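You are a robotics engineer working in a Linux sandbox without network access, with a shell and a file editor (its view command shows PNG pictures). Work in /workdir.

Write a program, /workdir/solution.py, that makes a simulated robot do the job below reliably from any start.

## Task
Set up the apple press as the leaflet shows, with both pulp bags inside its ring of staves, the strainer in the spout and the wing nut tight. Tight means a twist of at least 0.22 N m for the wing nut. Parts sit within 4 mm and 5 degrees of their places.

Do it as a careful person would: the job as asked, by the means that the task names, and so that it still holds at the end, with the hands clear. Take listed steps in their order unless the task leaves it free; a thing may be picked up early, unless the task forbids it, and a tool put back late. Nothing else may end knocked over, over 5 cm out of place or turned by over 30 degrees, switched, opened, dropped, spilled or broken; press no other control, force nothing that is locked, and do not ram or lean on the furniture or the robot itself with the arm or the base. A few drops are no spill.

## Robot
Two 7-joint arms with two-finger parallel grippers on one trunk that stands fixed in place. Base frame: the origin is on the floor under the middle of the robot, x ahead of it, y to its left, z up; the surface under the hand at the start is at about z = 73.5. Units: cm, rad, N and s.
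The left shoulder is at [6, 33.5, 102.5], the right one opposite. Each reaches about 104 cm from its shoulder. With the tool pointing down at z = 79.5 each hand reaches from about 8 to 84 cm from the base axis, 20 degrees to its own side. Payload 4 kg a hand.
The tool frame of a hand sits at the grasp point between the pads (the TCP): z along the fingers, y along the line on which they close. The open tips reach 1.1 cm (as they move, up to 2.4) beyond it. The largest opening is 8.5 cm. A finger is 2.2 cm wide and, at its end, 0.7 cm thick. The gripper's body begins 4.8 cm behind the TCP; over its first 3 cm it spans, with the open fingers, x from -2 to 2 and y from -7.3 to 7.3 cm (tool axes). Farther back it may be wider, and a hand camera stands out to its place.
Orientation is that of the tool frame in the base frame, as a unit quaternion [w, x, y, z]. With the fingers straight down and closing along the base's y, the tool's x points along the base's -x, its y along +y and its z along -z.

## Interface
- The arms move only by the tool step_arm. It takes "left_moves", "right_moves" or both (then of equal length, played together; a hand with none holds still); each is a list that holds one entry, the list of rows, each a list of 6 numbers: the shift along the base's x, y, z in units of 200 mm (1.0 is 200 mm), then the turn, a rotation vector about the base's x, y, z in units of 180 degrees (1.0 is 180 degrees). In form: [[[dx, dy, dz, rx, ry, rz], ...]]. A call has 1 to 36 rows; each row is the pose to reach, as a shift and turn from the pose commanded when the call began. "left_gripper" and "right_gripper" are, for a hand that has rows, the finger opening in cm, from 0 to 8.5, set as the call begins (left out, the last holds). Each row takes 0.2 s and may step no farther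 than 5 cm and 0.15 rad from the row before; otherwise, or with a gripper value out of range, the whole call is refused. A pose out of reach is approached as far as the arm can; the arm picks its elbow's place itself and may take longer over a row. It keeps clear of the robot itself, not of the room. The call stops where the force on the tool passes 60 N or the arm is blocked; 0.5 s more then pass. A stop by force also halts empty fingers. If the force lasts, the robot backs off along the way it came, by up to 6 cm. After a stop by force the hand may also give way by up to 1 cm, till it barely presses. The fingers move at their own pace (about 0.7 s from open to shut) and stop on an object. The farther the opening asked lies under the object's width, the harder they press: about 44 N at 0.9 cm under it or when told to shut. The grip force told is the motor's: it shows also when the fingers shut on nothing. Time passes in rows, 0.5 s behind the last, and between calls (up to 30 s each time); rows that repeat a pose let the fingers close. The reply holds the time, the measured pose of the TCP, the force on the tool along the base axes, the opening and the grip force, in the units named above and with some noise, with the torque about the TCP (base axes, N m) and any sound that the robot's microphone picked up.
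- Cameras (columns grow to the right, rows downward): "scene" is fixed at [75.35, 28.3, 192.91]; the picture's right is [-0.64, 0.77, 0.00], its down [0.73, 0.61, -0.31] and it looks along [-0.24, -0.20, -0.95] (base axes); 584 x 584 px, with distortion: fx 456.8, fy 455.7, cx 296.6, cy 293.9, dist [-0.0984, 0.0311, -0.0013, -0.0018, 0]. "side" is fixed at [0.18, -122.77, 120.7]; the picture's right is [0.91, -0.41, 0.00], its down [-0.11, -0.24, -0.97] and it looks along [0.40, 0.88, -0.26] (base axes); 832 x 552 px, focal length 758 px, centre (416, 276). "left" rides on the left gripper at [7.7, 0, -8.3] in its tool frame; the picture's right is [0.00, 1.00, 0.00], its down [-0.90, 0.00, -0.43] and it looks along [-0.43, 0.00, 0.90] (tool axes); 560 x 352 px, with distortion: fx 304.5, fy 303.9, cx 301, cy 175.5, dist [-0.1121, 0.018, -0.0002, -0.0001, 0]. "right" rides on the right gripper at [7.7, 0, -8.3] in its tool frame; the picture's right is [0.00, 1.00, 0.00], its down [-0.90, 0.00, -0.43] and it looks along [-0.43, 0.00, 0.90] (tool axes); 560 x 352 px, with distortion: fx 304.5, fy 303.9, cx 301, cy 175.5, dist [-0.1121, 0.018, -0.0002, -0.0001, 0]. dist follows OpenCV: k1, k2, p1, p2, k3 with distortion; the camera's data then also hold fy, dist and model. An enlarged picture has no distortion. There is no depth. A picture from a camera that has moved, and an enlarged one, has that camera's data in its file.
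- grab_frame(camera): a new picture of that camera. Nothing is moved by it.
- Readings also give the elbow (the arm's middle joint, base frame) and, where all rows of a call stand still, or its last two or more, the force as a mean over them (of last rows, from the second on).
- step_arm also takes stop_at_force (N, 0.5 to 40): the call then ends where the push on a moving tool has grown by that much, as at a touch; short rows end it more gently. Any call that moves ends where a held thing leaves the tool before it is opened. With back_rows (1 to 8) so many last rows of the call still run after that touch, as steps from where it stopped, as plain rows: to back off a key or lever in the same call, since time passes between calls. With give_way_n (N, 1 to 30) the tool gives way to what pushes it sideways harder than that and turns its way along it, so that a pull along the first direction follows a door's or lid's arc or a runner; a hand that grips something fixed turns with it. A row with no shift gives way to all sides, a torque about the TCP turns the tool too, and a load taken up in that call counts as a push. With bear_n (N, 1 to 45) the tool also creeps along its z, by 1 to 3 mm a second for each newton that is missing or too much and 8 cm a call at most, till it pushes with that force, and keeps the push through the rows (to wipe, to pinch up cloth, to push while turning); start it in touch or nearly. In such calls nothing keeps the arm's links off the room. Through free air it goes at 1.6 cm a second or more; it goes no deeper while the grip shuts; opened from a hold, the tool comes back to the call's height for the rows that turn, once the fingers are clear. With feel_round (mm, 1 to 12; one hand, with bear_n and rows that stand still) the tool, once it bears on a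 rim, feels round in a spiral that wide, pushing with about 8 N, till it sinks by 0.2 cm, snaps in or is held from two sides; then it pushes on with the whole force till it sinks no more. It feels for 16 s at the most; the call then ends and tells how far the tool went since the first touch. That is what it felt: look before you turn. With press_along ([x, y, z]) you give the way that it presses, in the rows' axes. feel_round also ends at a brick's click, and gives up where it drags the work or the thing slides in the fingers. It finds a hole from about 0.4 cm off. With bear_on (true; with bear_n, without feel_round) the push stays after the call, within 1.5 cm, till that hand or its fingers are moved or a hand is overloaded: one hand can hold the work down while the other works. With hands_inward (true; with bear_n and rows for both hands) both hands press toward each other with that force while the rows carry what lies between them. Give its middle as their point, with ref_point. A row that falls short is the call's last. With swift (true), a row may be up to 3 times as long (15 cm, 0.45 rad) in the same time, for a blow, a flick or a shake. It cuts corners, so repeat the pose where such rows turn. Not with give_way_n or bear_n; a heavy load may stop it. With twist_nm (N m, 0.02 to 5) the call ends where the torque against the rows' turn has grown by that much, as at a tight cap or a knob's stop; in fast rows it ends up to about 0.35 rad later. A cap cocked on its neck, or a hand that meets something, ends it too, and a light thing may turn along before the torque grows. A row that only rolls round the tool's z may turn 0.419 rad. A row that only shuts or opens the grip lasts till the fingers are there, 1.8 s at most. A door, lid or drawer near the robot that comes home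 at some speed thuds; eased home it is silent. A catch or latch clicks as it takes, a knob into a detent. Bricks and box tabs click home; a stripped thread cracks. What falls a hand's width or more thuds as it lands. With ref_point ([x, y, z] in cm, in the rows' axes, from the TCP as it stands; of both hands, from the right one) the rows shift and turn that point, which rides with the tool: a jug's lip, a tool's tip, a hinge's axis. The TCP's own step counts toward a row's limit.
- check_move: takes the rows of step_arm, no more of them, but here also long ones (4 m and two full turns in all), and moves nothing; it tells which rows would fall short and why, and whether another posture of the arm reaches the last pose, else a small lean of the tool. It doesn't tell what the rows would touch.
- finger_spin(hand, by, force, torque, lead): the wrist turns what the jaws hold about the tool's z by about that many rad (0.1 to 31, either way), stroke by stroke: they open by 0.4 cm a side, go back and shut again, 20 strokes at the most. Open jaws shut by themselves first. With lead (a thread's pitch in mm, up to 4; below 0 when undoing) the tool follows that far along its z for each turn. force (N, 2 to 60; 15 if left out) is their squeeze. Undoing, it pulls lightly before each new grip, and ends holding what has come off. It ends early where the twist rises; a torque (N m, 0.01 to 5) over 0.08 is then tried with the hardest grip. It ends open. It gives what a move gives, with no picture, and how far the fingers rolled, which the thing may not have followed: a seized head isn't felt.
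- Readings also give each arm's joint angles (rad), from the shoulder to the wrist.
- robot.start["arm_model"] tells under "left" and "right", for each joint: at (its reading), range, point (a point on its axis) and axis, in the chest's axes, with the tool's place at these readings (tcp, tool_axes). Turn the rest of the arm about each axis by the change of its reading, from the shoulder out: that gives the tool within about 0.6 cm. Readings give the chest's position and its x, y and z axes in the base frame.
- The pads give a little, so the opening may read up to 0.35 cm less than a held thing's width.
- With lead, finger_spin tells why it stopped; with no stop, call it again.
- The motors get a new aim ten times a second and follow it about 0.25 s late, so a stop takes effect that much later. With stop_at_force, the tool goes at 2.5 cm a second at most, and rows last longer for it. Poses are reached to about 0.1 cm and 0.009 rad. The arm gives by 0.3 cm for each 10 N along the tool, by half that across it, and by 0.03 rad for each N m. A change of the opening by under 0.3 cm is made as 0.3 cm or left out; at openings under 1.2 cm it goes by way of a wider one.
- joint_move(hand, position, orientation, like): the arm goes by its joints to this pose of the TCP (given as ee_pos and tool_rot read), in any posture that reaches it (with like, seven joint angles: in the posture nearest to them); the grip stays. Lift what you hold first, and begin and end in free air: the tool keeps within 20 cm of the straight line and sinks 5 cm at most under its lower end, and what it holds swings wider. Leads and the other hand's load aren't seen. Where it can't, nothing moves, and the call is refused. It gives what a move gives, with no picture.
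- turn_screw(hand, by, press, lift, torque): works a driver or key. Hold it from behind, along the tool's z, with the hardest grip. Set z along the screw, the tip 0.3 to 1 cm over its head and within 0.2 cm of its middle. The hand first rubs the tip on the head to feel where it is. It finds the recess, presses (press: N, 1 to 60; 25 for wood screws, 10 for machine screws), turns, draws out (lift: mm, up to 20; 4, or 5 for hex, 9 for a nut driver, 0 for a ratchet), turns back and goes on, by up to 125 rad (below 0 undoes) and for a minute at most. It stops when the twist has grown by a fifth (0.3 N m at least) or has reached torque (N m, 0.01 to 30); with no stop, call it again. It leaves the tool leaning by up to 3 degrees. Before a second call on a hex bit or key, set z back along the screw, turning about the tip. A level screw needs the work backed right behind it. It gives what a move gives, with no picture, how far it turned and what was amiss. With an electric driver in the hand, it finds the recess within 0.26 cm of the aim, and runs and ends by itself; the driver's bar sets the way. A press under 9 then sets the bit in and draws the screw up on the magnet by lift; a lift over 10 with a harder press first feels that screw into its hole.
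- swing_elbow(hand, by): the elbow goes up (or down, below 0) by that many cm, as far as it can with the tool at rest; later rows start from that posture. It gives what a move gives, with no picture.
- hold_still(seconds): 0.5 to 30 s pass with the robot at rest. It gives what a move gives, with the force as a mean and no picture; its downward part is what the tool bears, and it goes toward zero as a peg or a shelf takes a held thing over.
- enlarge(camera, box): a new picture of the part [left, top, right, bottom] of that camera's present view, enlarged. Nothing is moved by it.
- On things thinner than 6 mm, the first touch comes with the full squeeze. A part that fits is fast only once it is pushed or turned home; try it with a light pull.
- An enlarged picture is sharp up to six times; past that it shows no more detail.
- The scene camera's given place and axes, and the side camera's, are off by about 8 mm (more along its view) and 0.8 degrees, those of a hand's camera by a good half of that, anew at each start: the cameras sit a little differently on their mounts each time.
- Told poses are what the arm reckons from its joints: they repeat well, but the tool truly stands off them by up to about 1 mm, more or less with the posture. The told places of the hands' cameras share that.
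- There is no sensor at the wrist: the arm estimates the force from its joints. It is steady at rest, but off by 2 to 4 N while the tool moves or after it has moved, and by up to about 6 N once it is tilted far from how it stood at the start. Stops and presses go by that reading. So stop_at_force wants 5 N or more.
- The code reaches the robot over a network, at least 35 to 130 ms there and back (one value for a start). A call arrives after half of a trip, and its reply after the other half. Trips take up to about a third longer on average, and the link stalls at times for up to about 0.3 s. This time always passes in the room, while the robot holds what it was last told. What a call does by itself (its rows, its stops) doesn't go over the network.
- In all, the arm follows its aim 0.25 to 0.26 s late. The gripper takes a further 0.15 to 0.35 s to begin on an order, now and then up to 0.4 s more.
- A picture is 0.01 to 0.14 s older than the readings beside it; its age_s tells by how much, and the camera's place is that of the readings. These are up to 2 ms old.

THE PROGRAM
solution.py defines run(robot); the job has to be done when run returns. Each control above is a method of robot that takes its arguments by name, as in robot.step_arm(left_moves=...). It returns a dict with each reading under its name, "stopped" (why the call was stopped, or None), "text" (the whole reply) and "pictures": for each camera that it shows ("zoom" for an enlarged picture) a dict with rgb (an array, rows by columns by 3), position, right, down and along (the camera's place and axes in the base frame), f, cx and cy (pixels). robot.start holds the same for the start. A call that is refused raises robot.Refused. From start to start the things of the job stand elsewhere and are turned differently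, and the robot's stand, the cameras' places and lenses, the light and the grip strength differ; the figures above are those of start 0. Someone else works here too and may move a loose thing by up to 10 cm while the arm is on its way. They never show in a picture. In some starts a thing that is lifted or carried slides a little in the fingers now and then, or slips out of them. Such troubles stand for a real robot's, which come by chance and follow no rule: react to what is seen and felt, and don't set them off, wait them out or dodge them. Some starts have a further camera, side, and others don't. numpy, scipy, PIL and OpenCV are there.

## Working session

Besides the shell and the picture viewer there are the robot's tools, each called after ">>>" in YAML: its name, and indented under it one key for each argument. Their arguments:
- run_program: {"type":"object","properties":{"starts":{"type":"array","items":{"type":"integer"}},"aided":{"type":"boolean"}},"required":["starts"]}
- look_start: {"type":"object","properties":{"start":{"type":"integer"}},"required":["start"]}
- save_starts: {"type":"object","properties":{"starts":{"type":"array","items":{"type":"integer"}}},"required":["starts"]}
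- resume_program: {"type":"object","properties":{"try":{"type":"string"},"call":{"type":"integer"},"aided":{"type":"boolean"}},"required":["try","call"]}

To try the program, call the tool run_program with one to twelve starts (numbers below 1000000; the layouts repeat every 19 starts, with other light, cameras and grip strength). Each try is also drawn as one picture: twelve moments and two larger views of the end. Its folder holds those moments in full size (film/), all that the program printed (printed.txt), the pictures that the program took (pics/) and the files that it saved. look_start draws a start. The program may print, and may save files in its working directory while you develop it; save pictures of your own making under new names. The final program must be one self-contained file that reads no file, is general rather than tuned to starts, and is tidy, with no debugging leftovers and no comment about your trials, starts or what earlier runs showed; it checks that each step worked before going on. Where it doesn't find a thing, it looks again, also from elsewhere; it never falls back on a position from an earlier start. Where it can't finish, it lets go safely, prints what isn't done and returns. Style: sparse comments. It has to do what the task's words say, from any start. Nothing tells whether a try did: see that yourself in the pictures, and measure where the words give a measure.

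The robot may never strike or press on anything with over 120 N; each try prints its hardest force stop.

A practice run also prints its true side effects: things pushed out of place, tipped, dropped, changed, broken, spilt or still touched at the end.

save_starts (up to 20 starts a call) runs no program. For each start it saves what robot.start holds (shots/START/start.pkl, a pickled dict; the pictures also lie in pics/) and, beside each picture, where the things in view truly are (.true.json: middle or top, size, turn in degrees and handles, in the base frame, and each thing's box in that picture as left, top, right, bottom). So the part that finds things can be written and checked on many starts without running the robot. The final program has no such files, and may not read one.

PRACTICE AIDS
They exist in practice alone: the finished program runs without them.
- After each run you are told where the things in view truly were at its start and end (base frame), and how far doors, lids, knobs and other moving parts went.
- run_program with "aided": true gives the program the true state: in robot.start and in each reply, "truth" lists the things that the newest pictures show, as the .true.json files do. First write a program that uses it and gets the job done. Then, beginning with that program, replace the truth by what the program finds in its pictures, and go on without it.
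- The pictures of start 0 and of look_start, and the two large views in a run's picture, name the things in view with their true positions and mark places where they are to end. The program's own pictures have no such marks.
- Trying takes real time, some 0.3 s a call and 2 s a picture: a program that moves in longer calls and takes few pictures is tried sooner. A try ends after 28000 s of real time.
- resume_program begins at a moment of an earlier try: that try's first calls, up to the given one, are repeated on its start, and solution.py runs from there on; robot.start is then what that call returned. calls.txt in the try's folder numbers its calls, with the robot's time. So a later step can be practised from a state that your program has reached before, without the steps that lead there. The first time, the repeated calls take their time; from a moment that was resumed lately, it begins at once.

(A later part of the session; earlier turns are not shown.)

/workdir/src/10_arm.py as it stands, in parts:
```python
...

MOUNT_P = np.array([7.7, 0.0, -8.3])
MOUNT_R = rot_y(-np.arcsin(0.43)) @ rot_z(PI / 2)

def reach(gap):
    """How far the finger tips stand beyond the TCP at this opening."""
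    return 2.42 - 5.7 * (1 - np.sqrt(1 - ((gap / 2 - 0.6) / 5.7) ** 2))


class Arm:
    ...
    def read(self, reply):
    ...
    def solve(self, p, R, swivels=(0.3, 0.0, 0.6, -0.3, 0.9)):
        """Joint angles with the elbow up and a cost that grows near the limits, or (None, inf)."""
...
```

View /workdir/w/a.png

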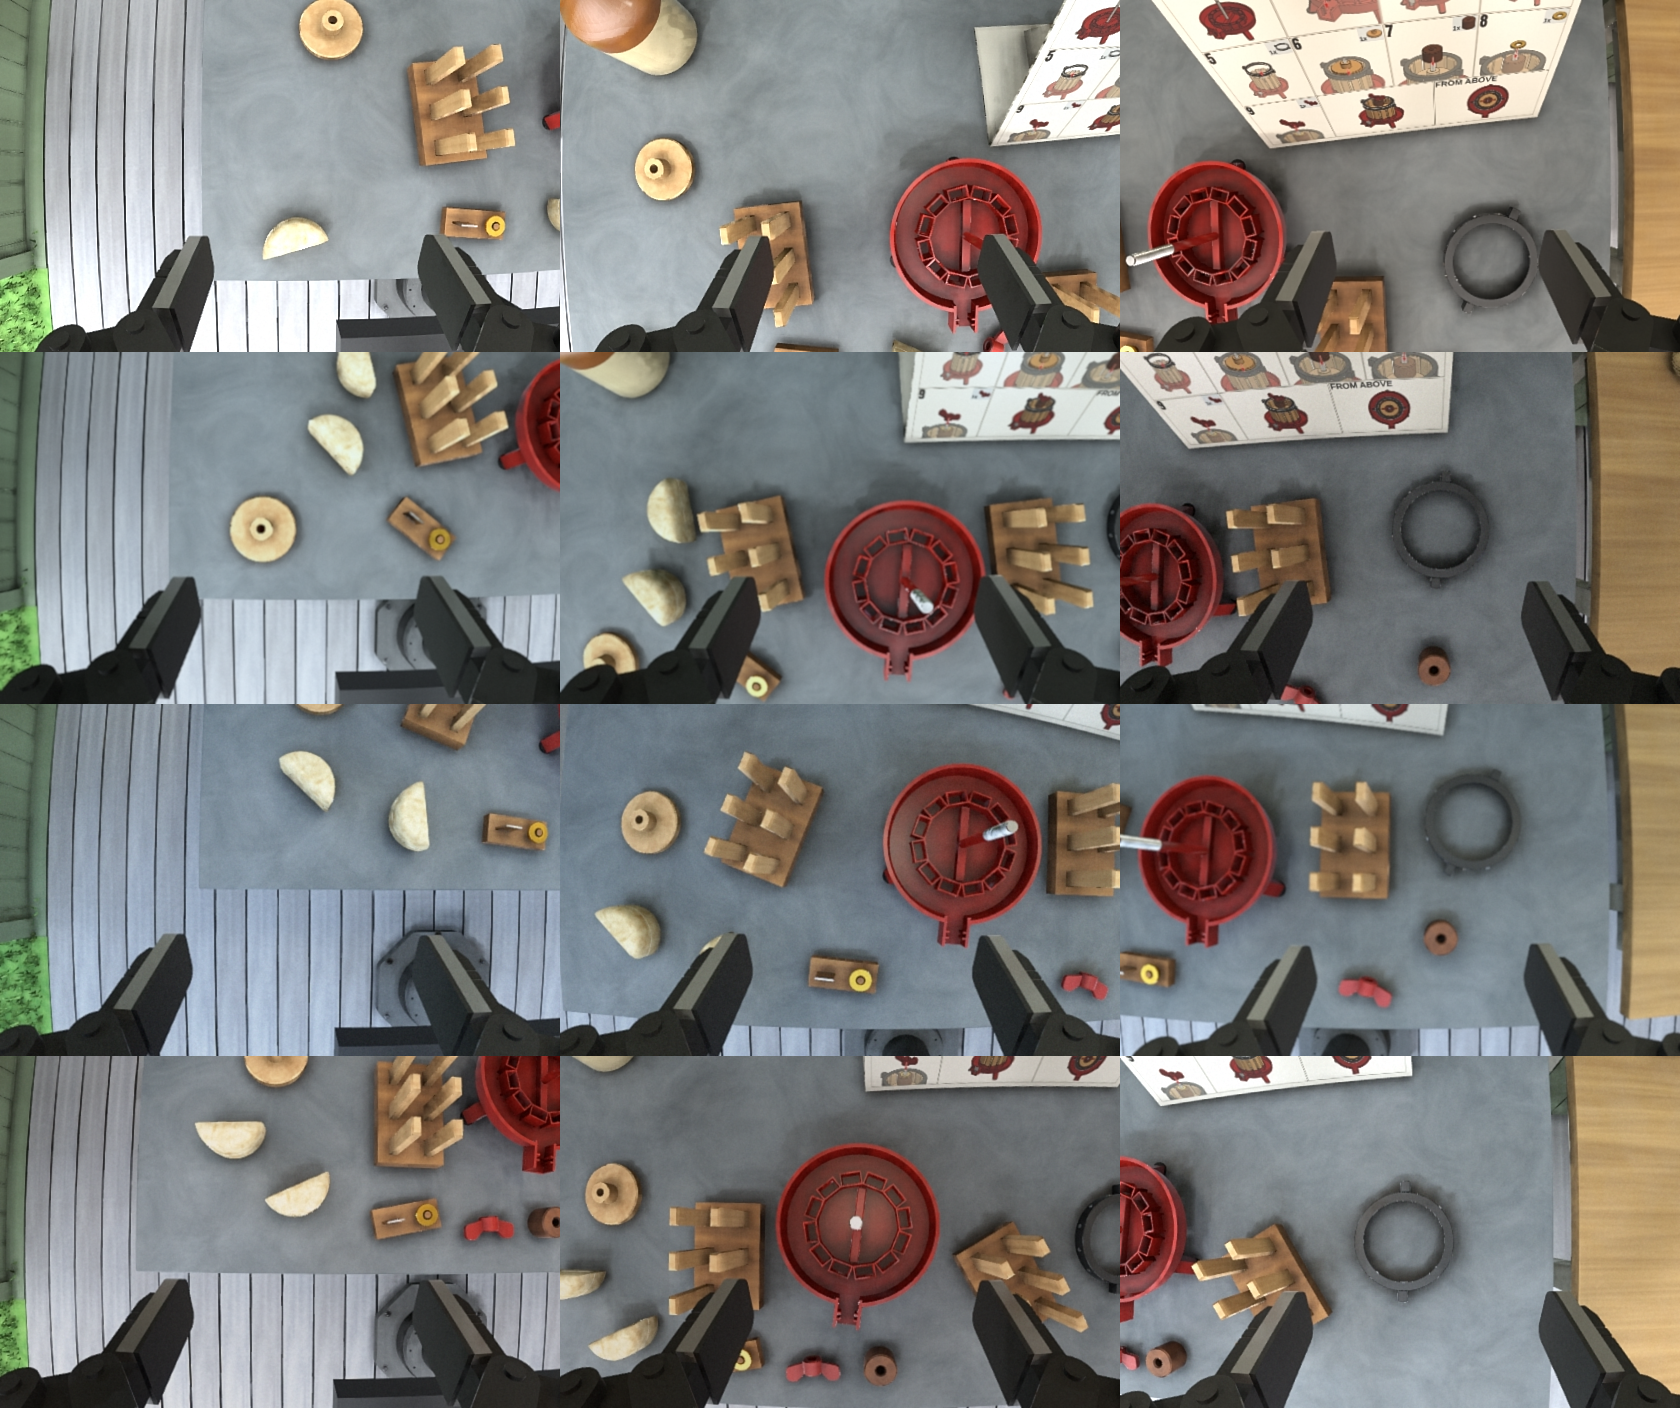

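```bash
cd /workdir; cat > src/00_head.py <<'E'
"""Sets up the apple press: strainer, bags, staves, hoop, plate, block, washer, wing nut."""
import itertools

import cv2
import numpy as np
from scipy.spatial.transform import Rotation

PI = np.pi
rad = np.radians
inv = np.linalg.inv
UP = np.array([0.0, 0.0, 1.0])
TABLE = 73.5


class Trouble(Exception):
    """A step did not work out; the job may try it again."""


# ---------------------------------------------------------------- geometry (cm, rad; poses are 4 x 4)

def rot_z(a):
    c, s = np.cos(a), np.sin(a)
    return np.array([[c, -s, 0], [s, c, 0], [0, 0, 1.0]])


def rot_y(a):
    c, s = np.cos(a), np.sin(a)
    return np.array([[c, 0, s], [0, 1.0, 0], [-s, 0, c]])


def rot_v(v):
    return cv2.Rodrigues(np.array(v, float))[0]


def log_r(R):
    return Rotation.from_matrix(R).as_rotvec()


def wrap(a, period=2 * PI):
    return (a + period / 2) % period - period / 2


def norm(v):
    return float(np.linalg.norm(v))


def pose(p=(0, 0, 0), R=np.eye(3)):
    T = np.eye(4)
    T[:3, :3], T[:3, 3] = R, p
    return T


def flat(x=0.0, y=0.0, z=0.0, yaw=0.0):
    return pose((x, y, z), rot_z(yaw))


def pos(T):
    return T[:3, 3]


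def yaw_of(T):
    return np.arctan2(T[1, 0], T[0, 0])


def apply(T, points):
    return np.asarray(points, float) @ T[:3, :3].T + T[:3, 3]


def shifted(T, shift):
    return pose(pos(T) + shift, T[:3, :3])


def raised(T, height):
    return shifted(T, height * UP)


def turned(T, turn, point):
    """T turned by a rotation vector about a point."""
    R = rot_v(turn)
    return pose(point + R @ (pos(T) - point), R @ T[:3, :3])


def difference(A, B):
    """Shift and rotation vector that lead from A to B."""
    return pos(B) - pos(A), log_r(B[:3, :3] @ A[:3, :3].T)


def blend(A, B, t):
    shift, turn = difference(A, B)
    return pose(pos(A) + t * shift, rot_v(t * turn) @ A[:3, :3])


def hand_rot(yaw, pitch=0.0):
    """Fingers down, camera behind the heading yaw; pitch swings the fingers under the camera."""
    return rot_z(yaw) @ rot_y(pitch) @ np.diag([-1.0, 1.0, -1.0])

E
cat > src/20_parts.py <<'E'

# ---------------------------------------------------------------- shapes of the parts

def disc(r, n=48):
    a = np.arange(n) * 2 * PI / n
    return r * np.c_[np.cos(a), np.sin(a)]


def oblong(hx, hy, x=0.0, y=0.0):
    return np.array([[-hx, -hy], [hx, -hy], [hx, hy], [-hx, hy]]) + [x, y]


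def stack(*layers):
    """Corners of a convex solid from (outline, height) layers."""
    return np.vstack([np.c_[xy, np.full(len(xy), z)] for xy, z in layers])


def prism(xy, z0, z1):
    return stack((xy, z0), (xy, z1))


def drum(r, z0, z1, bevel):
    return stack((disc(r - bevel), z0), (disc(r), z0 + bevel), (disc(r), z1 - bevel), (disc(r - bevel), z1))


def along(points, spacing, closed=True, measure=None):
    """Evenly spaced points on a polyline, with its direction there."""
    points = np.asarray(points, float)
    measure = points if measure is None else measure
    if closed:
        points, measure = np.vstack([points, points[:1]]), np.vstack([measure, measure[:1]])
    s = np.r_[0, np.cumsum(np.linalg.norm(np.diff(measure, axis=0), axis=1))]
    n = int(np.clip(s[-1] / spacing, 2, 400))
    at = (np.arange(n) + 0.5) * s[-1] / n
    i = np.searchsorted(s, at) - 1
    d = points[i + 1] - points[i]
    return points[i] + d * ((at - s[i]) / (s[i + 1] - s[i]))[:, None], d / np.linalg.norm(d, axis=1)[:, None]


def crease(xy, z, spacing, shade=0, closed=True):
    """An edge seen from above: point, direction and shade (1: brighter on its left, -1: darker)."""
    P, D = along(np.c_[xy, np.full(len(xy), z)], spacing, closed)
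    return np.c_[P, D, np.full(len(P), shade)]


def border(xy, z0, z1, spacing, closed=True):
    """An upright wall round the left of a polyline: point, outward normal, foot and top."""
    P, D = along(xy, spacing, closed)
    return np.c_[P, D[:, 1], -D[:, 0], np.tile([z0, z1], (len(P), 1))]


def turn_creases(E, a):
    return np.c_[E[:, :3] @ rot_z(a).T, E[:, 3:6] @ rot_z(a).T, E[:, 6]]


def box(hx, hy, z0, z1, x=0.0, y=0.0):
    return [0, x, y, hx, hy, z0, z1]


def ring(r0, r1, z0, z1):
    return [1, 0, 0, r0 or -r1, r1, z0, z1]


class Shape:
    """solids and creases give edges to fit, borders a rough template, bulk the room taken."""

    def __init__(self, name, solids=(), creases=(), borders=(), bulk=(), colour="warm", period=2 * PI,
                 core=((0, 0),), roundish=False):
        self.name, self.solids, self.colour, self.period = name, list(solids), colour, period
        self.creases = np.vstack(creases) if creases else np.zeros((0, 7))
        self.borders = np.vstack(borders) if borders else None
        self.bulk = np.array(bulk, float)
        self.core, self.roundish = np.array(core, float), roundish
        self.height = self.bulk[:, 6].max()
        self.radius = max(np.hypot(abs(x) + a, abs(y) + b) if not kind else b for kind, x, y, a, b, _, _ in bulk)
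        self.cloud = np.vstack([skin(b) for b in self.bulk])


def skin(block, spacing=1.0):
    kind, x, y, a, b, z0, z1 = block
    xy = disc(b, max(8, int(6 * b / spacing))) if kind else oblong(a, b, x, y)
    if not kind:
        xy = np.vstack([xy, along(xy, spacing)[0]])
    return stack(*[(xy, z) for z in np.linspace(z0, z1, int((z1 - z0) / (1.5 * spacing)) + 2)])


FLOOR, SOCKET_TOP, SPINDLE_TOP, RING_R, SLOT_X = 5.0, 7.2, 19.7, 6.0, 12.0
SOCKET_ANGLES = rad(15 + 30 * np.arange(12))


def pan_creases():
    socket = np.vstack([crease(oblong(0.886, 1.385, RING_R), SOCKET_TOP, 0.55, 1),
                        crease(oblong(0.722, 1.221, RING_R), SOCKET_TOP, 0.55, -1)])
    out = [turn_creases(socket, a) for a in SOCKET_ANGLES]
    out += [crease(disc(10.6, 180)[6:-5], 6.88, 0.6, 0, False), crease(disc(10.09, 180)[6:-5], 6.88, 0.6, -1, False)]
    for s in (1, -1):
        out.append(crease([(10.7, 1.73 * s), (13.4, 1.73 * s)], 6.84, 0.25, 0, False))
        out += [crease([(x, 0.93 * s), (x, 1.33 * s)], 6.88, 0.1, -shade * s, False)
                for x, shade in ((11.5, 1), (11.7, -1), (12.3, 1), (12.5, -1))]
    return out


def bag_outline(r, x):
    a = np.linspace(-1, 1, 25) * np.arccos(x / r)
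    return r * np.c_[np.cos(a), np.sin(a)]


WING = np.array([(1.2, 0.4), (3.8, 1.25), (3.97, 1.5), (3.97, 2.7), (3.65, 3.2), (3.3, 3.35), (2.45, 3.33),
                 (2.15, 3.18), (1.2, 2.05)])
NUT_SOLIDS = [drum(1.3, 0, 2.0, 0.12)] + [np.array([(s * x, y, z) for x, z in WING for y in (-0.3, 0.3)]) for s in (1, -1)]
NUT_ON_SIDE = pose((0, -1.5, 1.3), rot_v((-PI / 2, 0, 0)))
RACK_HOLES = [(x, y) for x in (-5.4, 0, 5.4) for y in (-2.6, 2.6)]
LEAFLET_LEAN = 0.58

PAN = Shape("pan", creases=pan_creases(), colour="red", roundish=True, core=disc(9.8, 5),
            borders=[border(disc(10.5)[2:-1], 4.8, 6.9, 2.2, False),
                     border([(11.2, -1.73), (13.6, -1.73), (13.6, 1.73), (11.2, 1.73)], 4.8, 6.9, 0.8, False)],
            bulk=[ring(0, 10.6, 0, SOCKET_TOP), box(1.8, 1.8, 4.5, 6.9, SLOT_X), ring(0, 0.6, 0, SPINDLE_TOP),
                  ring(0, 13.0, 0, 2.5)])
RACK = Shape("rack", [prism(oblong(7.7, 4.9), 0, 2.8)], borders=[border(oblong(7.7, 4.9), 0, 2.8, 1.2)],
             bulk=[box(7.7, 4.9, 0, 2.8)], period=PI, core=disc(3, 5))
STAVE = Shape("stave", [stack((oblong(0.85, 0.35), 0), (oblong(1.1, 0.6), 0.3), (oblong(1.1, 0.6), 10.7),
                              (oblong(0.85, 0.35), 11))], bulk=[box(1.1, 0.6, 0, 11)], period=PI)
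TRAY = Shape("tray", [prism(oblong(5.0, 2.2), 0, 1.6)], borders=[border(oblong(5.0, 2.2), 0, 1.6, 0.8)],
             bulk=[box(5.0, 2.2, 0, 1.6)], period=PI, core=[(0, 1.2), (0, -1.2)])
STRAINER = Shape("strainer", [prism(oblong(1.3, 0.15), 0, 3.8)], bulk=[box(1.3, 0.15, 0, 3.8)], period=PI)
WASHER = Shape("washer", [drum(1.6, 0, 0.4, 0.03)], [crease(disc(0.74), 0.4, 0.15)], bulk=[ring(0, 1.6, 0, 0.4)], period=0)
BAG = Shape("bag", [stack((bag_outline(4.5, 1.0), 0), (bag_outline(4.8, 0.85), 0.8), (bag_outline(4.8, 0.85), 5.2),
                          (bag_outline(4.5, 1.0), 6))], borders=[border(bag_outline(4.75, 0.85), 0.5, 5.5, 0.7)],
            bulk=[box(1.0, 4.7, 0, 6, 1.8), box(2.05, 2.8, 0, 6, 2.85)], core=[(2.8, 0), (2, 2), (2, -2)])
HOOP = Shape("hoop", [prism(oblong(0.75, 0.7, s * 7.9), 0.1, 1.9) for s in (1, -1)],
             [crease(disc(7.09, 120), 1.9, 0.4), crease(disc(5.9, 120), 1.9, 0.4)],
             [border(disc(7.15), 0, 1.9, 2.0), border(disc(5.9)[::-1], 1.9, 0.3, 2.0)]
             + [border(s * np.array([(7.7, -0.7), (8.65, -0.7), (8.65, 0.7), (7.7, 0.7)]), 0, 1.9, 0.55, False) for s in (1, -1)],
             [ring(5.9, 7.2, 0, 1.9), box(0.8, 0.7, 0, 1.9, 7.9), box(0.8, 0.7, 0, 1.9, -7.9)],
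             colour="dark", period=PI, core=(), roundish=True)
PLATE = Shape("plate", [drum(4.9, 0, 1.4, 0.2), drum(1.6, 1.3, 3.4, 0.05)], [crease(disc(0.655), 3.4, 0.12, -1)],
              [border(disc(4.9), 0, 1.3, 1.0)], [ring(0, 4.9, 0, 1.4), ring(0, 1.6, 0, 3.4)], period=0, core=disc(3, 5))
BLOCK = Shape("block", [drum(2.4, 0, 3.6, 0.2)], borders=[border(disc(2.4), 0.1, 3.5, 0.6)],
              bulk=[ring(0, 2.4, 0, 3.6)], period=0, core=disc(1.6, 5))
NUT = Shape("wing nut", NUT_SOLIDS, borders=[border(oblong(3.9, 0.35), 1.2, 3.2, 0.6)],
            bulk=[ring(0, 1.3, 0, 2), box(4.0, 0.35, 0.4, 3.35)], colour="red", period=PI, core=[(2.5, 0), (-2.5, 0)])
LYING_NUT = Shape("wing nut", [apply(NUT_ON_SIDE, s) for s in NUT_SOLIDS], colour="red",
                  borders=[border(np.vstack([[(1.3, 0)], WING, WING[::-1] * [-1, 1], [(-1.3, 0)]]) - [0, 1.5], 1.1, 1.6, 0.55)],
                  bulk=[box(4.0, 1.7, 0, 2.6, 0, 0.15)], core=[(0, -0.5), (2.8, 0.6), (-2.8, 0.6)])
JUG = Shape("jug", borders=[border(disc(6.5), 0, 15, 1.5)], bulk=[ring(0, 9, 0, 28)], period=0, core=disc(4, 5))

E
cat > src/30_vision.py <<'E'

# ---------------------------------------------------------------- vision

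ON_TABLE = np.eye(6)[[0, 1, 5]]


def ramp(x, low, high):
    return np.clip((x - low) / (high - low), 0, 1)


def finger_solids(gap, margin=0.0):
    """Finger and knuckle on both sides, in the tool frame."""
    tip, g, m = reach(gap), gap / 2, margin
    finger = [(x, y, z) for x in (-1.1 - m, 1.1 + m) for y in (g - m, g + 1.35 + m) for z in (tip + m, tip - 4)]
    knuckle = [(x, y, z) for x in (-1.5 - m, 1.5 + m) for y, z in
               ((g - m, tip - 3.5), (g + 3 + m, tip - 3.7 + m), (g + 4.2 + m, tip - 6.3), (min(g, 0.8) - m, -5))]
    return [np.array(s) * [1, side, 1] for s in (finger, knuckle) for side in (1, -1)]


class View:
    """A hand camera's picture without distortion, and where it was taken from."""

    def __init__(self, picture, tcp, gap, error, margin):
        rgb = np.ascontiguousarray(picture["rgb"])
        self.f, self.centre = picture["f"], np.array([picture["cx"], picture["cy"]])
        if picture.get("dist") is not None:
            K = np.array([[self.f, 0, picture["cx"]], [0, picture.get("fy", self.f), picture["cy"]], [0, 0, 1]])
            straight = K.copy()
            straight[1, 1] = self.f
            rgb = cv2.undistort(rgb, K, np.array(picture["dist"], float), None, straight)
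        self.rgb = rgb
        self.img = cv2.GaussianBlur(rgb.astype(np.float32), (0, 0), 0.7)
        u, _, vt = np.linalg.svd(np.array([picture["right"], picture["down"], picture["along"]], float).T)
        self.tool = pose(tcp, u @ vt @ MOUNT[:3, :3].T)
        self.correct(error)
        self.blocked = np.ones(rgb.shape[:2], np.uint8)
        self.blocked[3:-3, 3:-3] = 0
        self.cover([apply(self.tool, s) for s in finger_solids(gap, margin)])
        self.maps = {}

    def correct(self, error):
        T = self.tool @ MOUNT @ error
        self.C, self.R = pos(T), T[:3, :3]

    def project(self, P):
        q = (P - self.C) @ self.R
        return q[..., :2] / np.maximum(q[..., 2:], 0.5) * self.f + self.centre

    def look_up(self, image, P):
        uv = np.rint(self.project(P)).astype(int)
        h, w = image.shape[:2]
        return image[np.clip(uv[..., 1], 0, h - 1), np.clip(uv[..., 0], 0, w - 1)]

    def sees(self, P):
        return self.look_up(self.blocked, P) == 0

    def cover(self, solids, mask=None):
        for solid in solids:
            hull = cv2.convexHull(np.clip(self.project(solid), -9000, 9000).astype(np.int32))
            cv2.fillConvexPoly(self.blocked if mask is None else mask, hull, 1)

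    def colour(self, name):
        """Colour classes from 0 to 1, judged against the table's grey."""
        if not self.maps:
            r, g, b = np.log(self.img + 6).transpose(2, 0, 1)
            grey = (r - b < 0.12) & (g > np.log(50)) & (g < np.log(215)) & (g - r < 0.25) & (self.blocked == 0)
            warm0, red0, light0 = [np.median(c[grey]) if grey.sum() > 200 else np.median(c) for c in (r - b, r - g, g)]
            warm = ramp(r - b - warm0 + 0.15 * ramp(g - light0, 0.2, 0.5) * (g - b - (warm0 - red0) > 0.06), 0.1, 0.22)
            self.maps = dict(warm=warm, red=ramp(r - g - red0, 0.4, 0.6), dark=-g,
                             yellow=ramp(2 * g - r - b, 0.25, 0.5), paper=ramp(np.maximum(r, g) - light0, 0.2, 0.4))
        return self.maps[name]

    def edges(self, shape, T):
        """The shape's edges that this picture should show: points, directions and shades."""
        solids = [apply(T, s) for s in shape.solids]
        E = shape.creases
        out = [np.c_[apply(T, E[:, :3]), E[:, 3:6] @ T[:3, :3].T, E[:, 6]]]
        for solid in solids:
            uv = self.project(solid).astype(np.float32)
            hull = cv2.convexHull(uv, returnPoints=False)[:, 0]
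            P, D = along(solid[hull], 6.0, measure=uv[hull])
            others = np.zeros_like(self.blocked)
            depth = norm(solid.mean(0) - self.C)
            self.cover([s for s in solids if s is not solid and norm(s.mean(0) - self.C) < depth + 0.5], others)
            out.append(np.c_[P, D, np.zeros(len(P))][self.look_up(others, P) == 0])
        E = np.vstack(out)
        return E[self.sees(E[:, :3])]

    def match(self, E, span):
        """For each edge point: the way across it, and how far that way the picture's edge lies."""
        P, D = E[:, :3], E[:, 3:6]
        across = np.cross(D, self.C - P)
        across /= np.linalg.norm(across, axis=1)[:, None] + 1e-9
        pixel = (P - self.C) @ self.R[:, 2] / self.f
        width = max(1.5, span / np.median(pixel))
        k = np.arange(-np.ceil(width) - 1, np.ceil(width) + 1.1, 0.5)
        profile = 0
        for j in (-1, 0, 1):
            Q = P[:, None] + pixel[:, None, None] * (across[:, None] * k[:, None] + j * D[:, None])
            uv = self.project(Q).astype(np.float32)
            profile = profile + cv2.remap(self.img, uv, None, cv2.INTER_LINEAR, borderMode=cv2.BORDER_REPLICATE) / 3
        slope = profile[:, 2:] - profile[:, :-2]
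        k = k[1:-1]
        strength = np.linalg.norm(slope, axis=2) * (E[:, 6:] * slope.sum(2) <= 0)
        mid = strength[:, 1:-1]
        merit = np.sqrt(mid) * (mid >= strength[:, 2:]) * (mid > strength[:, :-2]) * np.exp(-0.5 * (k[1:-1] / width) ** 2)
        i, j = np.arange(len(P)), merit.argmax(1) + 1
        a, b, c = strength[i, j - 1], strength[i, j], strength[i, j + 1]
        offset = (k[j] + 0.25 * (a - c) / np.minimum(a - 2 * b + c, -1e-6)) * pixel
        return across, offset, (merit.max(1) > 0) & (b > 5)


def fit(views, shape, T, spans=(0.3, 0.2, 0.15, 0.1, 0.07, 0.07), freedom=ON_TABLE, about=None, arm=None):
    """Moves T along the given twists till the shape's edges lie on the pictures' edges.

    With arm, that hand's camera error is fitted too. Returns the pose and the share of edge points that agree."""
    share = 0.0
    for span in spans:
        pivot = pos(T) if about is None else about
        rows, offsets, total = [], [], 0
        for view in views:
            E = view.edges(shape, T)
            if not len(E):
                continue
            m, offset, found = view.match(E, span)
            J = np.c_[m, np.cross(E[:, :3] - pivot, m)] @ freedom.T
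            if arm:
                J = np.c_[J, -m @ view.R, -np.cross(E[:, :3] - view.C, m) @ view.R]
            rows.append(J[found])
            offsets.append(offset[found])
            total += len(E)
        if total < 12:
            return T, 0.0
        J, e = np.vstack(rows), np.concatenate(offsets)
        x = np.zeros(J.shape[1])
        for _ in range(8):
            w = 1 / (1 + ((e - J @ x) / (0.35 * span)) ** 2) ** 2
            x = np.linalg.solve(J.T @ (J * w[:, None]) + 0.02 * np.eye(len(x)), J.T @ (w * e))
        share = np.sum(abs(e - J @ x) < 0.6 * span) / total
        twist = x[:len(freedom)] @ freedom
        T = shifted(turned(T, twist[3:], pivot), twist[:3])
        if arm:
            arm.cam_error = arm.cam_error @ pose(x[-6:-3], rot_v(x[-3:]))
            for view in views:
                view.correct(arm.cam_error)
    return T, share


def template_scores(views, shape, places, yaw, z, margin):
    """How well the shape's border parts its colour from the surroundings, for each place."""
    B, R = shape.borders, rot_z(yaw)[:2, :2]
    xy, normal = places[:, None] + B[:, :2] @ R.T, B[:, 2:4] @ R.T
    hits, seen = np.zeros(xy.shape[:2]), np.zeros(xy.shape[:2])
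    for view in views:
        height = z + np.where(((view.C[:2] - xy) * normal).sum(2) > 0, B[:, 4], B[:, 5])
        inner, outer = np.dstack([xy - margin * normal, height]), np.dstack([xy + 1.3 * margin * normal, height])
        valid = view.sees(inner) & view.sees(outer)
        a = view.look_up(view.colour(shape.colour), inner)
        if shape.colour == "dark":
            hit = ramp(a - view.look_up(view.colour("dark"), outer), 0.03, 0.2)
        else:
            hit = a * (1 - view.look_up(view.colour(shape.colour), outer))
        hits += hit * valid
        seen += valid
    return (hits / np.maximum(seen, 1)).sum(1) / np.maximum((seen > 0).sum(1), 0.7 * len(B))


def grid(centre, half, step):
    half = np.broadcast_to(half, 2)
    return np.array(list(itertools.product(*[c + np.arange(-h, h + 1e-6, step) for c, h in zip(centre[:2], half)])))


def search(views, shape, centre, half, count=1, z=TABLE, yaws=None):
    """The best places for a shape within a window, as (score, pose), best first."""
    places = grid(centre, half, 0.8)
    all_yaws = np.arange(0, shape.period, rad(10)) if shape.period else [0.0]
    found = []
    for yaw in yaws if yaws is not None else [0.0] if shape.roundish else all_yaws:
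        near = places
        if len(shape.core):
            core = np.dstack([places[:, None] + shape.core @ rot_z(yaw)[:2, :2].T,
                              np.full((len(places), len(shape.core)), z + shape.borders[:, 5].mean())])
            seen = np.array([v.sees(core) for v in views])
            hits = np.array([v.look_up(v.colour(shape.colour), core) for v in views]) * seen
            near = places[hits.sum((0, 2)) > 0.7 * seen.sum((0, 2)) + 0.3]
        if len(near):
            scores = template_scores(views, shape, near, yaw, z, 0.55)
            found += [(scores[i], near[i], yaw) for i in np.argsort(-scores)[:40]]
    peaks = []
    for _, xy, yaw in sorted(found, key=lambda f: -f[0]):
        if len(peaks) < count + 2 and all(norm(xy - other) > 1.3 * shape.radius for other, _ in peaks):
            peaks.append((xy, yaw))
    out = []
    for xy, yaw in peaks:
        for half_window, step, turn, margin in ((0.8, 0.27, rad(4), 0.35), (0.24, 0.12, rad(1.5), 0.22)):
            near = grid(xy, half_window, step)
            tries = yaw + turn * np.arange(-2, 3) if shape.period else [0.0]
            if shape.roundish and margin > 0.3:
                tries = np.arange(0, shape.period, rad(4))
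            scores = np.array([template_scores(views, shape, near, a, z, margin) for a in tries])
            best = scores >= scores.max() - 0.005
            i, j = np.nonzero(best)
            xy, yaw = near[j].mean(0), tries[i[0]] + wrap(np.take(tries, i) - tries[i[0]], shape.period or 1).mean()
        out.append((float(template_scores(views, shape, xy[None], yaw, z, 0.5)[0]), flat(*xy, z, yaw)))
    return sorted(out, key=lambda f: -f[0])

E
python3 - <<'E'
import re
s=open('/workdir/src/10_arm.py').read()
s=s.replace('''MOUNT_P = np.array([7.7, 0.0, -8.3])
MOUNT_R = rot_y(-np.arcsin(0.43)) @ rot_z(PI / 2)''','''CAMERA_PITCH = np.arcsin(0.43)
MOUNT = pose((7.7, 0.0, -8.3), rot_y(-CAMERA_PITCH) @ rot_z(PI / 2))''')
open('/workdir/src/10_arm.py','w').write(s)
E
cat > w/lib.py <<'E'
import glob,pickle,time
for _f in sorted(glob.glob('/workdir/src/*.py')): exec(compile(open(_f).read(),_f,'exec'))
np.set_printoptions(precision=3,suppress=True,linewidth=170)
def mkview(p,err=np.eye(4),gap=8.5,margin=.6): return View(p,p['tp'],p.get('gap',gap),p.get('err',err),margin)
def draw(v,items,k=1,im=None):
    if im is None:
        im=v.rgb[:,:,::-1].copy(); im[v.blocked>0]=im[v.blocked>0]*.6+np.array([80,0,0])
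        im=cv2.resize(im,None,fx=k,fy=k,interpolation=cv2.INTER_CUBIC)
    for sh,T in items:
        P=v.edges(sh,T)[:,:3] if (sh.solids or len(sh.creases)) else apply(T,np.r_[sh.borders[:,[0,1,4]],sh.borders[:,[0,1,5]]])
        for p in (v.project(P)+.5)*k-.5: cv2.circle(im,(int(p[0]*16),int(p[1]*16)),14,(0,255,0),-1,cv2.LINE_AA,4)
    return im
def sheet(ims,n,out='/workdir/w/a.png'):
    h=max(i.shape[0] for i in ims); w=max(i.shape[1] for i in ims)
    T=np.zeros((h*((len(ims)+n-1)//n),w*n,3),np.uint8)
    for k,i in enumerate(ims): T[k//n*h:k//n*h+i.shape[0],k%n*w:k%n*w+i.shape[1]]=i
    cv2.imwrite(out,T)
def fmt(T): return '(%.2f %.2f %.2f %.1f)'%(*pos(T),np.degrees(yaw_of(T)))
E
cat > w/s2.py <<'E'
from lib import *
import sys
for f in sorted(glob.glob('../runs/006_*/out.pkl')):
    o=pickle.load(open(f,'rb')); V=[mkview(p) for p in o.values()]
    print(f[-12:-8],end=' ')
    for sh,n in ((PAN,1),(RACK,2),(PLATE,1),(BAG,2),(TRAY,1),(HOOP,1),(BLOCK,1),(LYING_NUT,1),(JUG,1)):
        t=time.time(); r=search(V,sh,(55 if sh is not JUG else 70,12),(37,68),n)
        print(sh.name[:4],'/'.join('%d'%(100*s) for s,T in r[:n+1]),' '.join('(%d %d %d)'%(T[0,3],T[1,3],np.degrees(yaw_of(T))) for s,T in r[:n]),end=' ')
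        if f.endswith('19/out.pkl'): print('%.1fs'%(time.time()-t),end=' ')
    print()
E
cd w; time python3 s2.py
```

```text
rt19 pan 91 (55 1 180) 0.3s rack 77/69/43 (51 29 6) (40 -17 1) 2.2s plat 100/57 (64 47 0) 0.1s bag 92/88/75 (36 5 154) (30 52 15) 3.1s tray 98/58 (34 24 86) 1.6s hoop 62/58 (50 -36 158) 1.6s bloc 100/61 (31 -30 0) 0.1s wing 40/29 (36 -5 151) 1.8s jug 40/34 (52 2 0) 0.1s 
rt20 pan 79 (56 8 180) rack 54/51/42 (53 33 169) (52 -11 -4) plat 100/51 (49 51 0) bag 82/67/67 (74 41 103) (75 30 53) tray 89/64 (37 31 101) hoop 60/53 (56 -31 100) bloc 81/60 (78 -29 0) wing 82/37 (34 -21 137) jug 28/28 (82 -26 0) 
rt21 pan 78 (54 4 173) rack 75/69/48 (44 -14 1) (55 23 0) plat 97/40 (71 33 0) bag 97/60/53 (47 45 162) (85 -35 71) tray 93/59 (41 25 86) hoop 69/55 (54 -35 29) bloc 100/58 (37 -31 0) wing 93/28 (28 -18 -67) jug 42/31 (75 -25 0) 
rt22 pan 77 (57 10 176) rack 82/68/62 (60 30 11) (60 -8 9) plat 100/51 (41 57 0) bag 98/95/59 (52 48 -46) (66 41 100) tray 98/51 (41 33 52) hoop 69/53 (64 -31 0) bloc 100/62 (43 -29 0) wing 88/38 (37 -10 65) jug 40/35 (84 -12 0) 
rt24 pan 78 (45 13 93) rack 78/67/52 (44 36 5) (51 -6 174) plat 96/44 (42 51 0) bag 99/72/52 (27 48 -91) (26 27 -2) tray 81/67 (28 28 80) hoop 68/49 (51 -24 174) bloc 88/74 (28 25 0) wing 96/33 (26 11 106) jug 68/37 (82 59 0) 
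rt25 pan 84 (54 4 -172) rack 80/58/57 (60 24 169) (55 -18 7) plat 100/50 (48 51 0) bag 86/74/56 (32 39 29) (39 26 174) tray 99/52 (36 27 81) hoop 72/55 (53 -41 4) bloc 100/62 (38 -38 0) wing 76/30 (37 -16 -114) jug 42/33 (50 4 0) 
rt26 pan 70 (69 2 174) rack 73/65/26 (71 28 158) (68 -18 -1) plat 94/40 (73 49 0) bag 99/96/53 (55 52 -44) (51 33 94) tray 89/50 (49 18 82) hoop 66/52 (72 -34 160) bloc 99/65 (55 -30 0) wing 86/30 (47 -19 72) jug 40/39 (69 6 0) 
rt28 pan 78 (62 0 -173) rack 82/80/43 (54 -23 148) (65 21 150) plat 100/35 (68 37 0) bag 99/98/56 (43 29 56) (56 42 -174) tray 98/54 (42 13 81) hoop 66/48 (59 -44 8) bloc 100/64 (44 -38 0) wing 90/29 (41 -6 -5) jug 40/25 (65 3 0) 
rt30 pan 71 (62 8 2) rack 70/57/54 (75 29 161) (86 -36 84) plat 100/50 (50 62 0) bag 100/100/54 (79 49 164) (52 45 -7) tray 100/59 (46 26 86) hoop 69/51 (67 -34 165) bloc 94/58 (43 -19 0) wing 72/29 (50 -15 -91) jug 36/27 (72 26 0) 
rt32 pan 78 (65 14 178) rack 63/57/48 (64 34 11) (65 -6 163) plat 92/39 (68 52 0) bag 90/88/60 (45 61 -106) (41 47 -31) tray 97/53 (41 28 64) hoop 67/55 (61 -31 174) bloc 86/54 (44 14 0) wing 85/30 (43 -2 89) jug 31/20 (66 15 0) 
rt34 pan 77 (64 16 174) rack 72/61/44 (60 35 -1) (56 -6 29) plat 91/33 (70 56 0) bag 97/96/62 (49 53 -156) (58 62 -178) tray 77/54 (44 36 100) hoop 65/51 (63 -26 0) bloc 93/64 (43 13 0) wing 92/34 (43 23 93) jug 48/33 (66 16 0) 
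rt35 pan 76 (66 13 -175) rack 78/51/46 (65 34 172) (90 -27 89) plat 98/30 (75 61 0) bag 99/97/72 (56 54 68) (44 47 128) tray 95/69 (51 34 90) hoop 57/55 (64 -30 -30) bloc 94/54 (45 18 0) wing 62/36 (40 -1 -90) jug 33/22 (67 14 0) 
real	2m11.475s
user	2m5.554s
sys	0m2.384s
```

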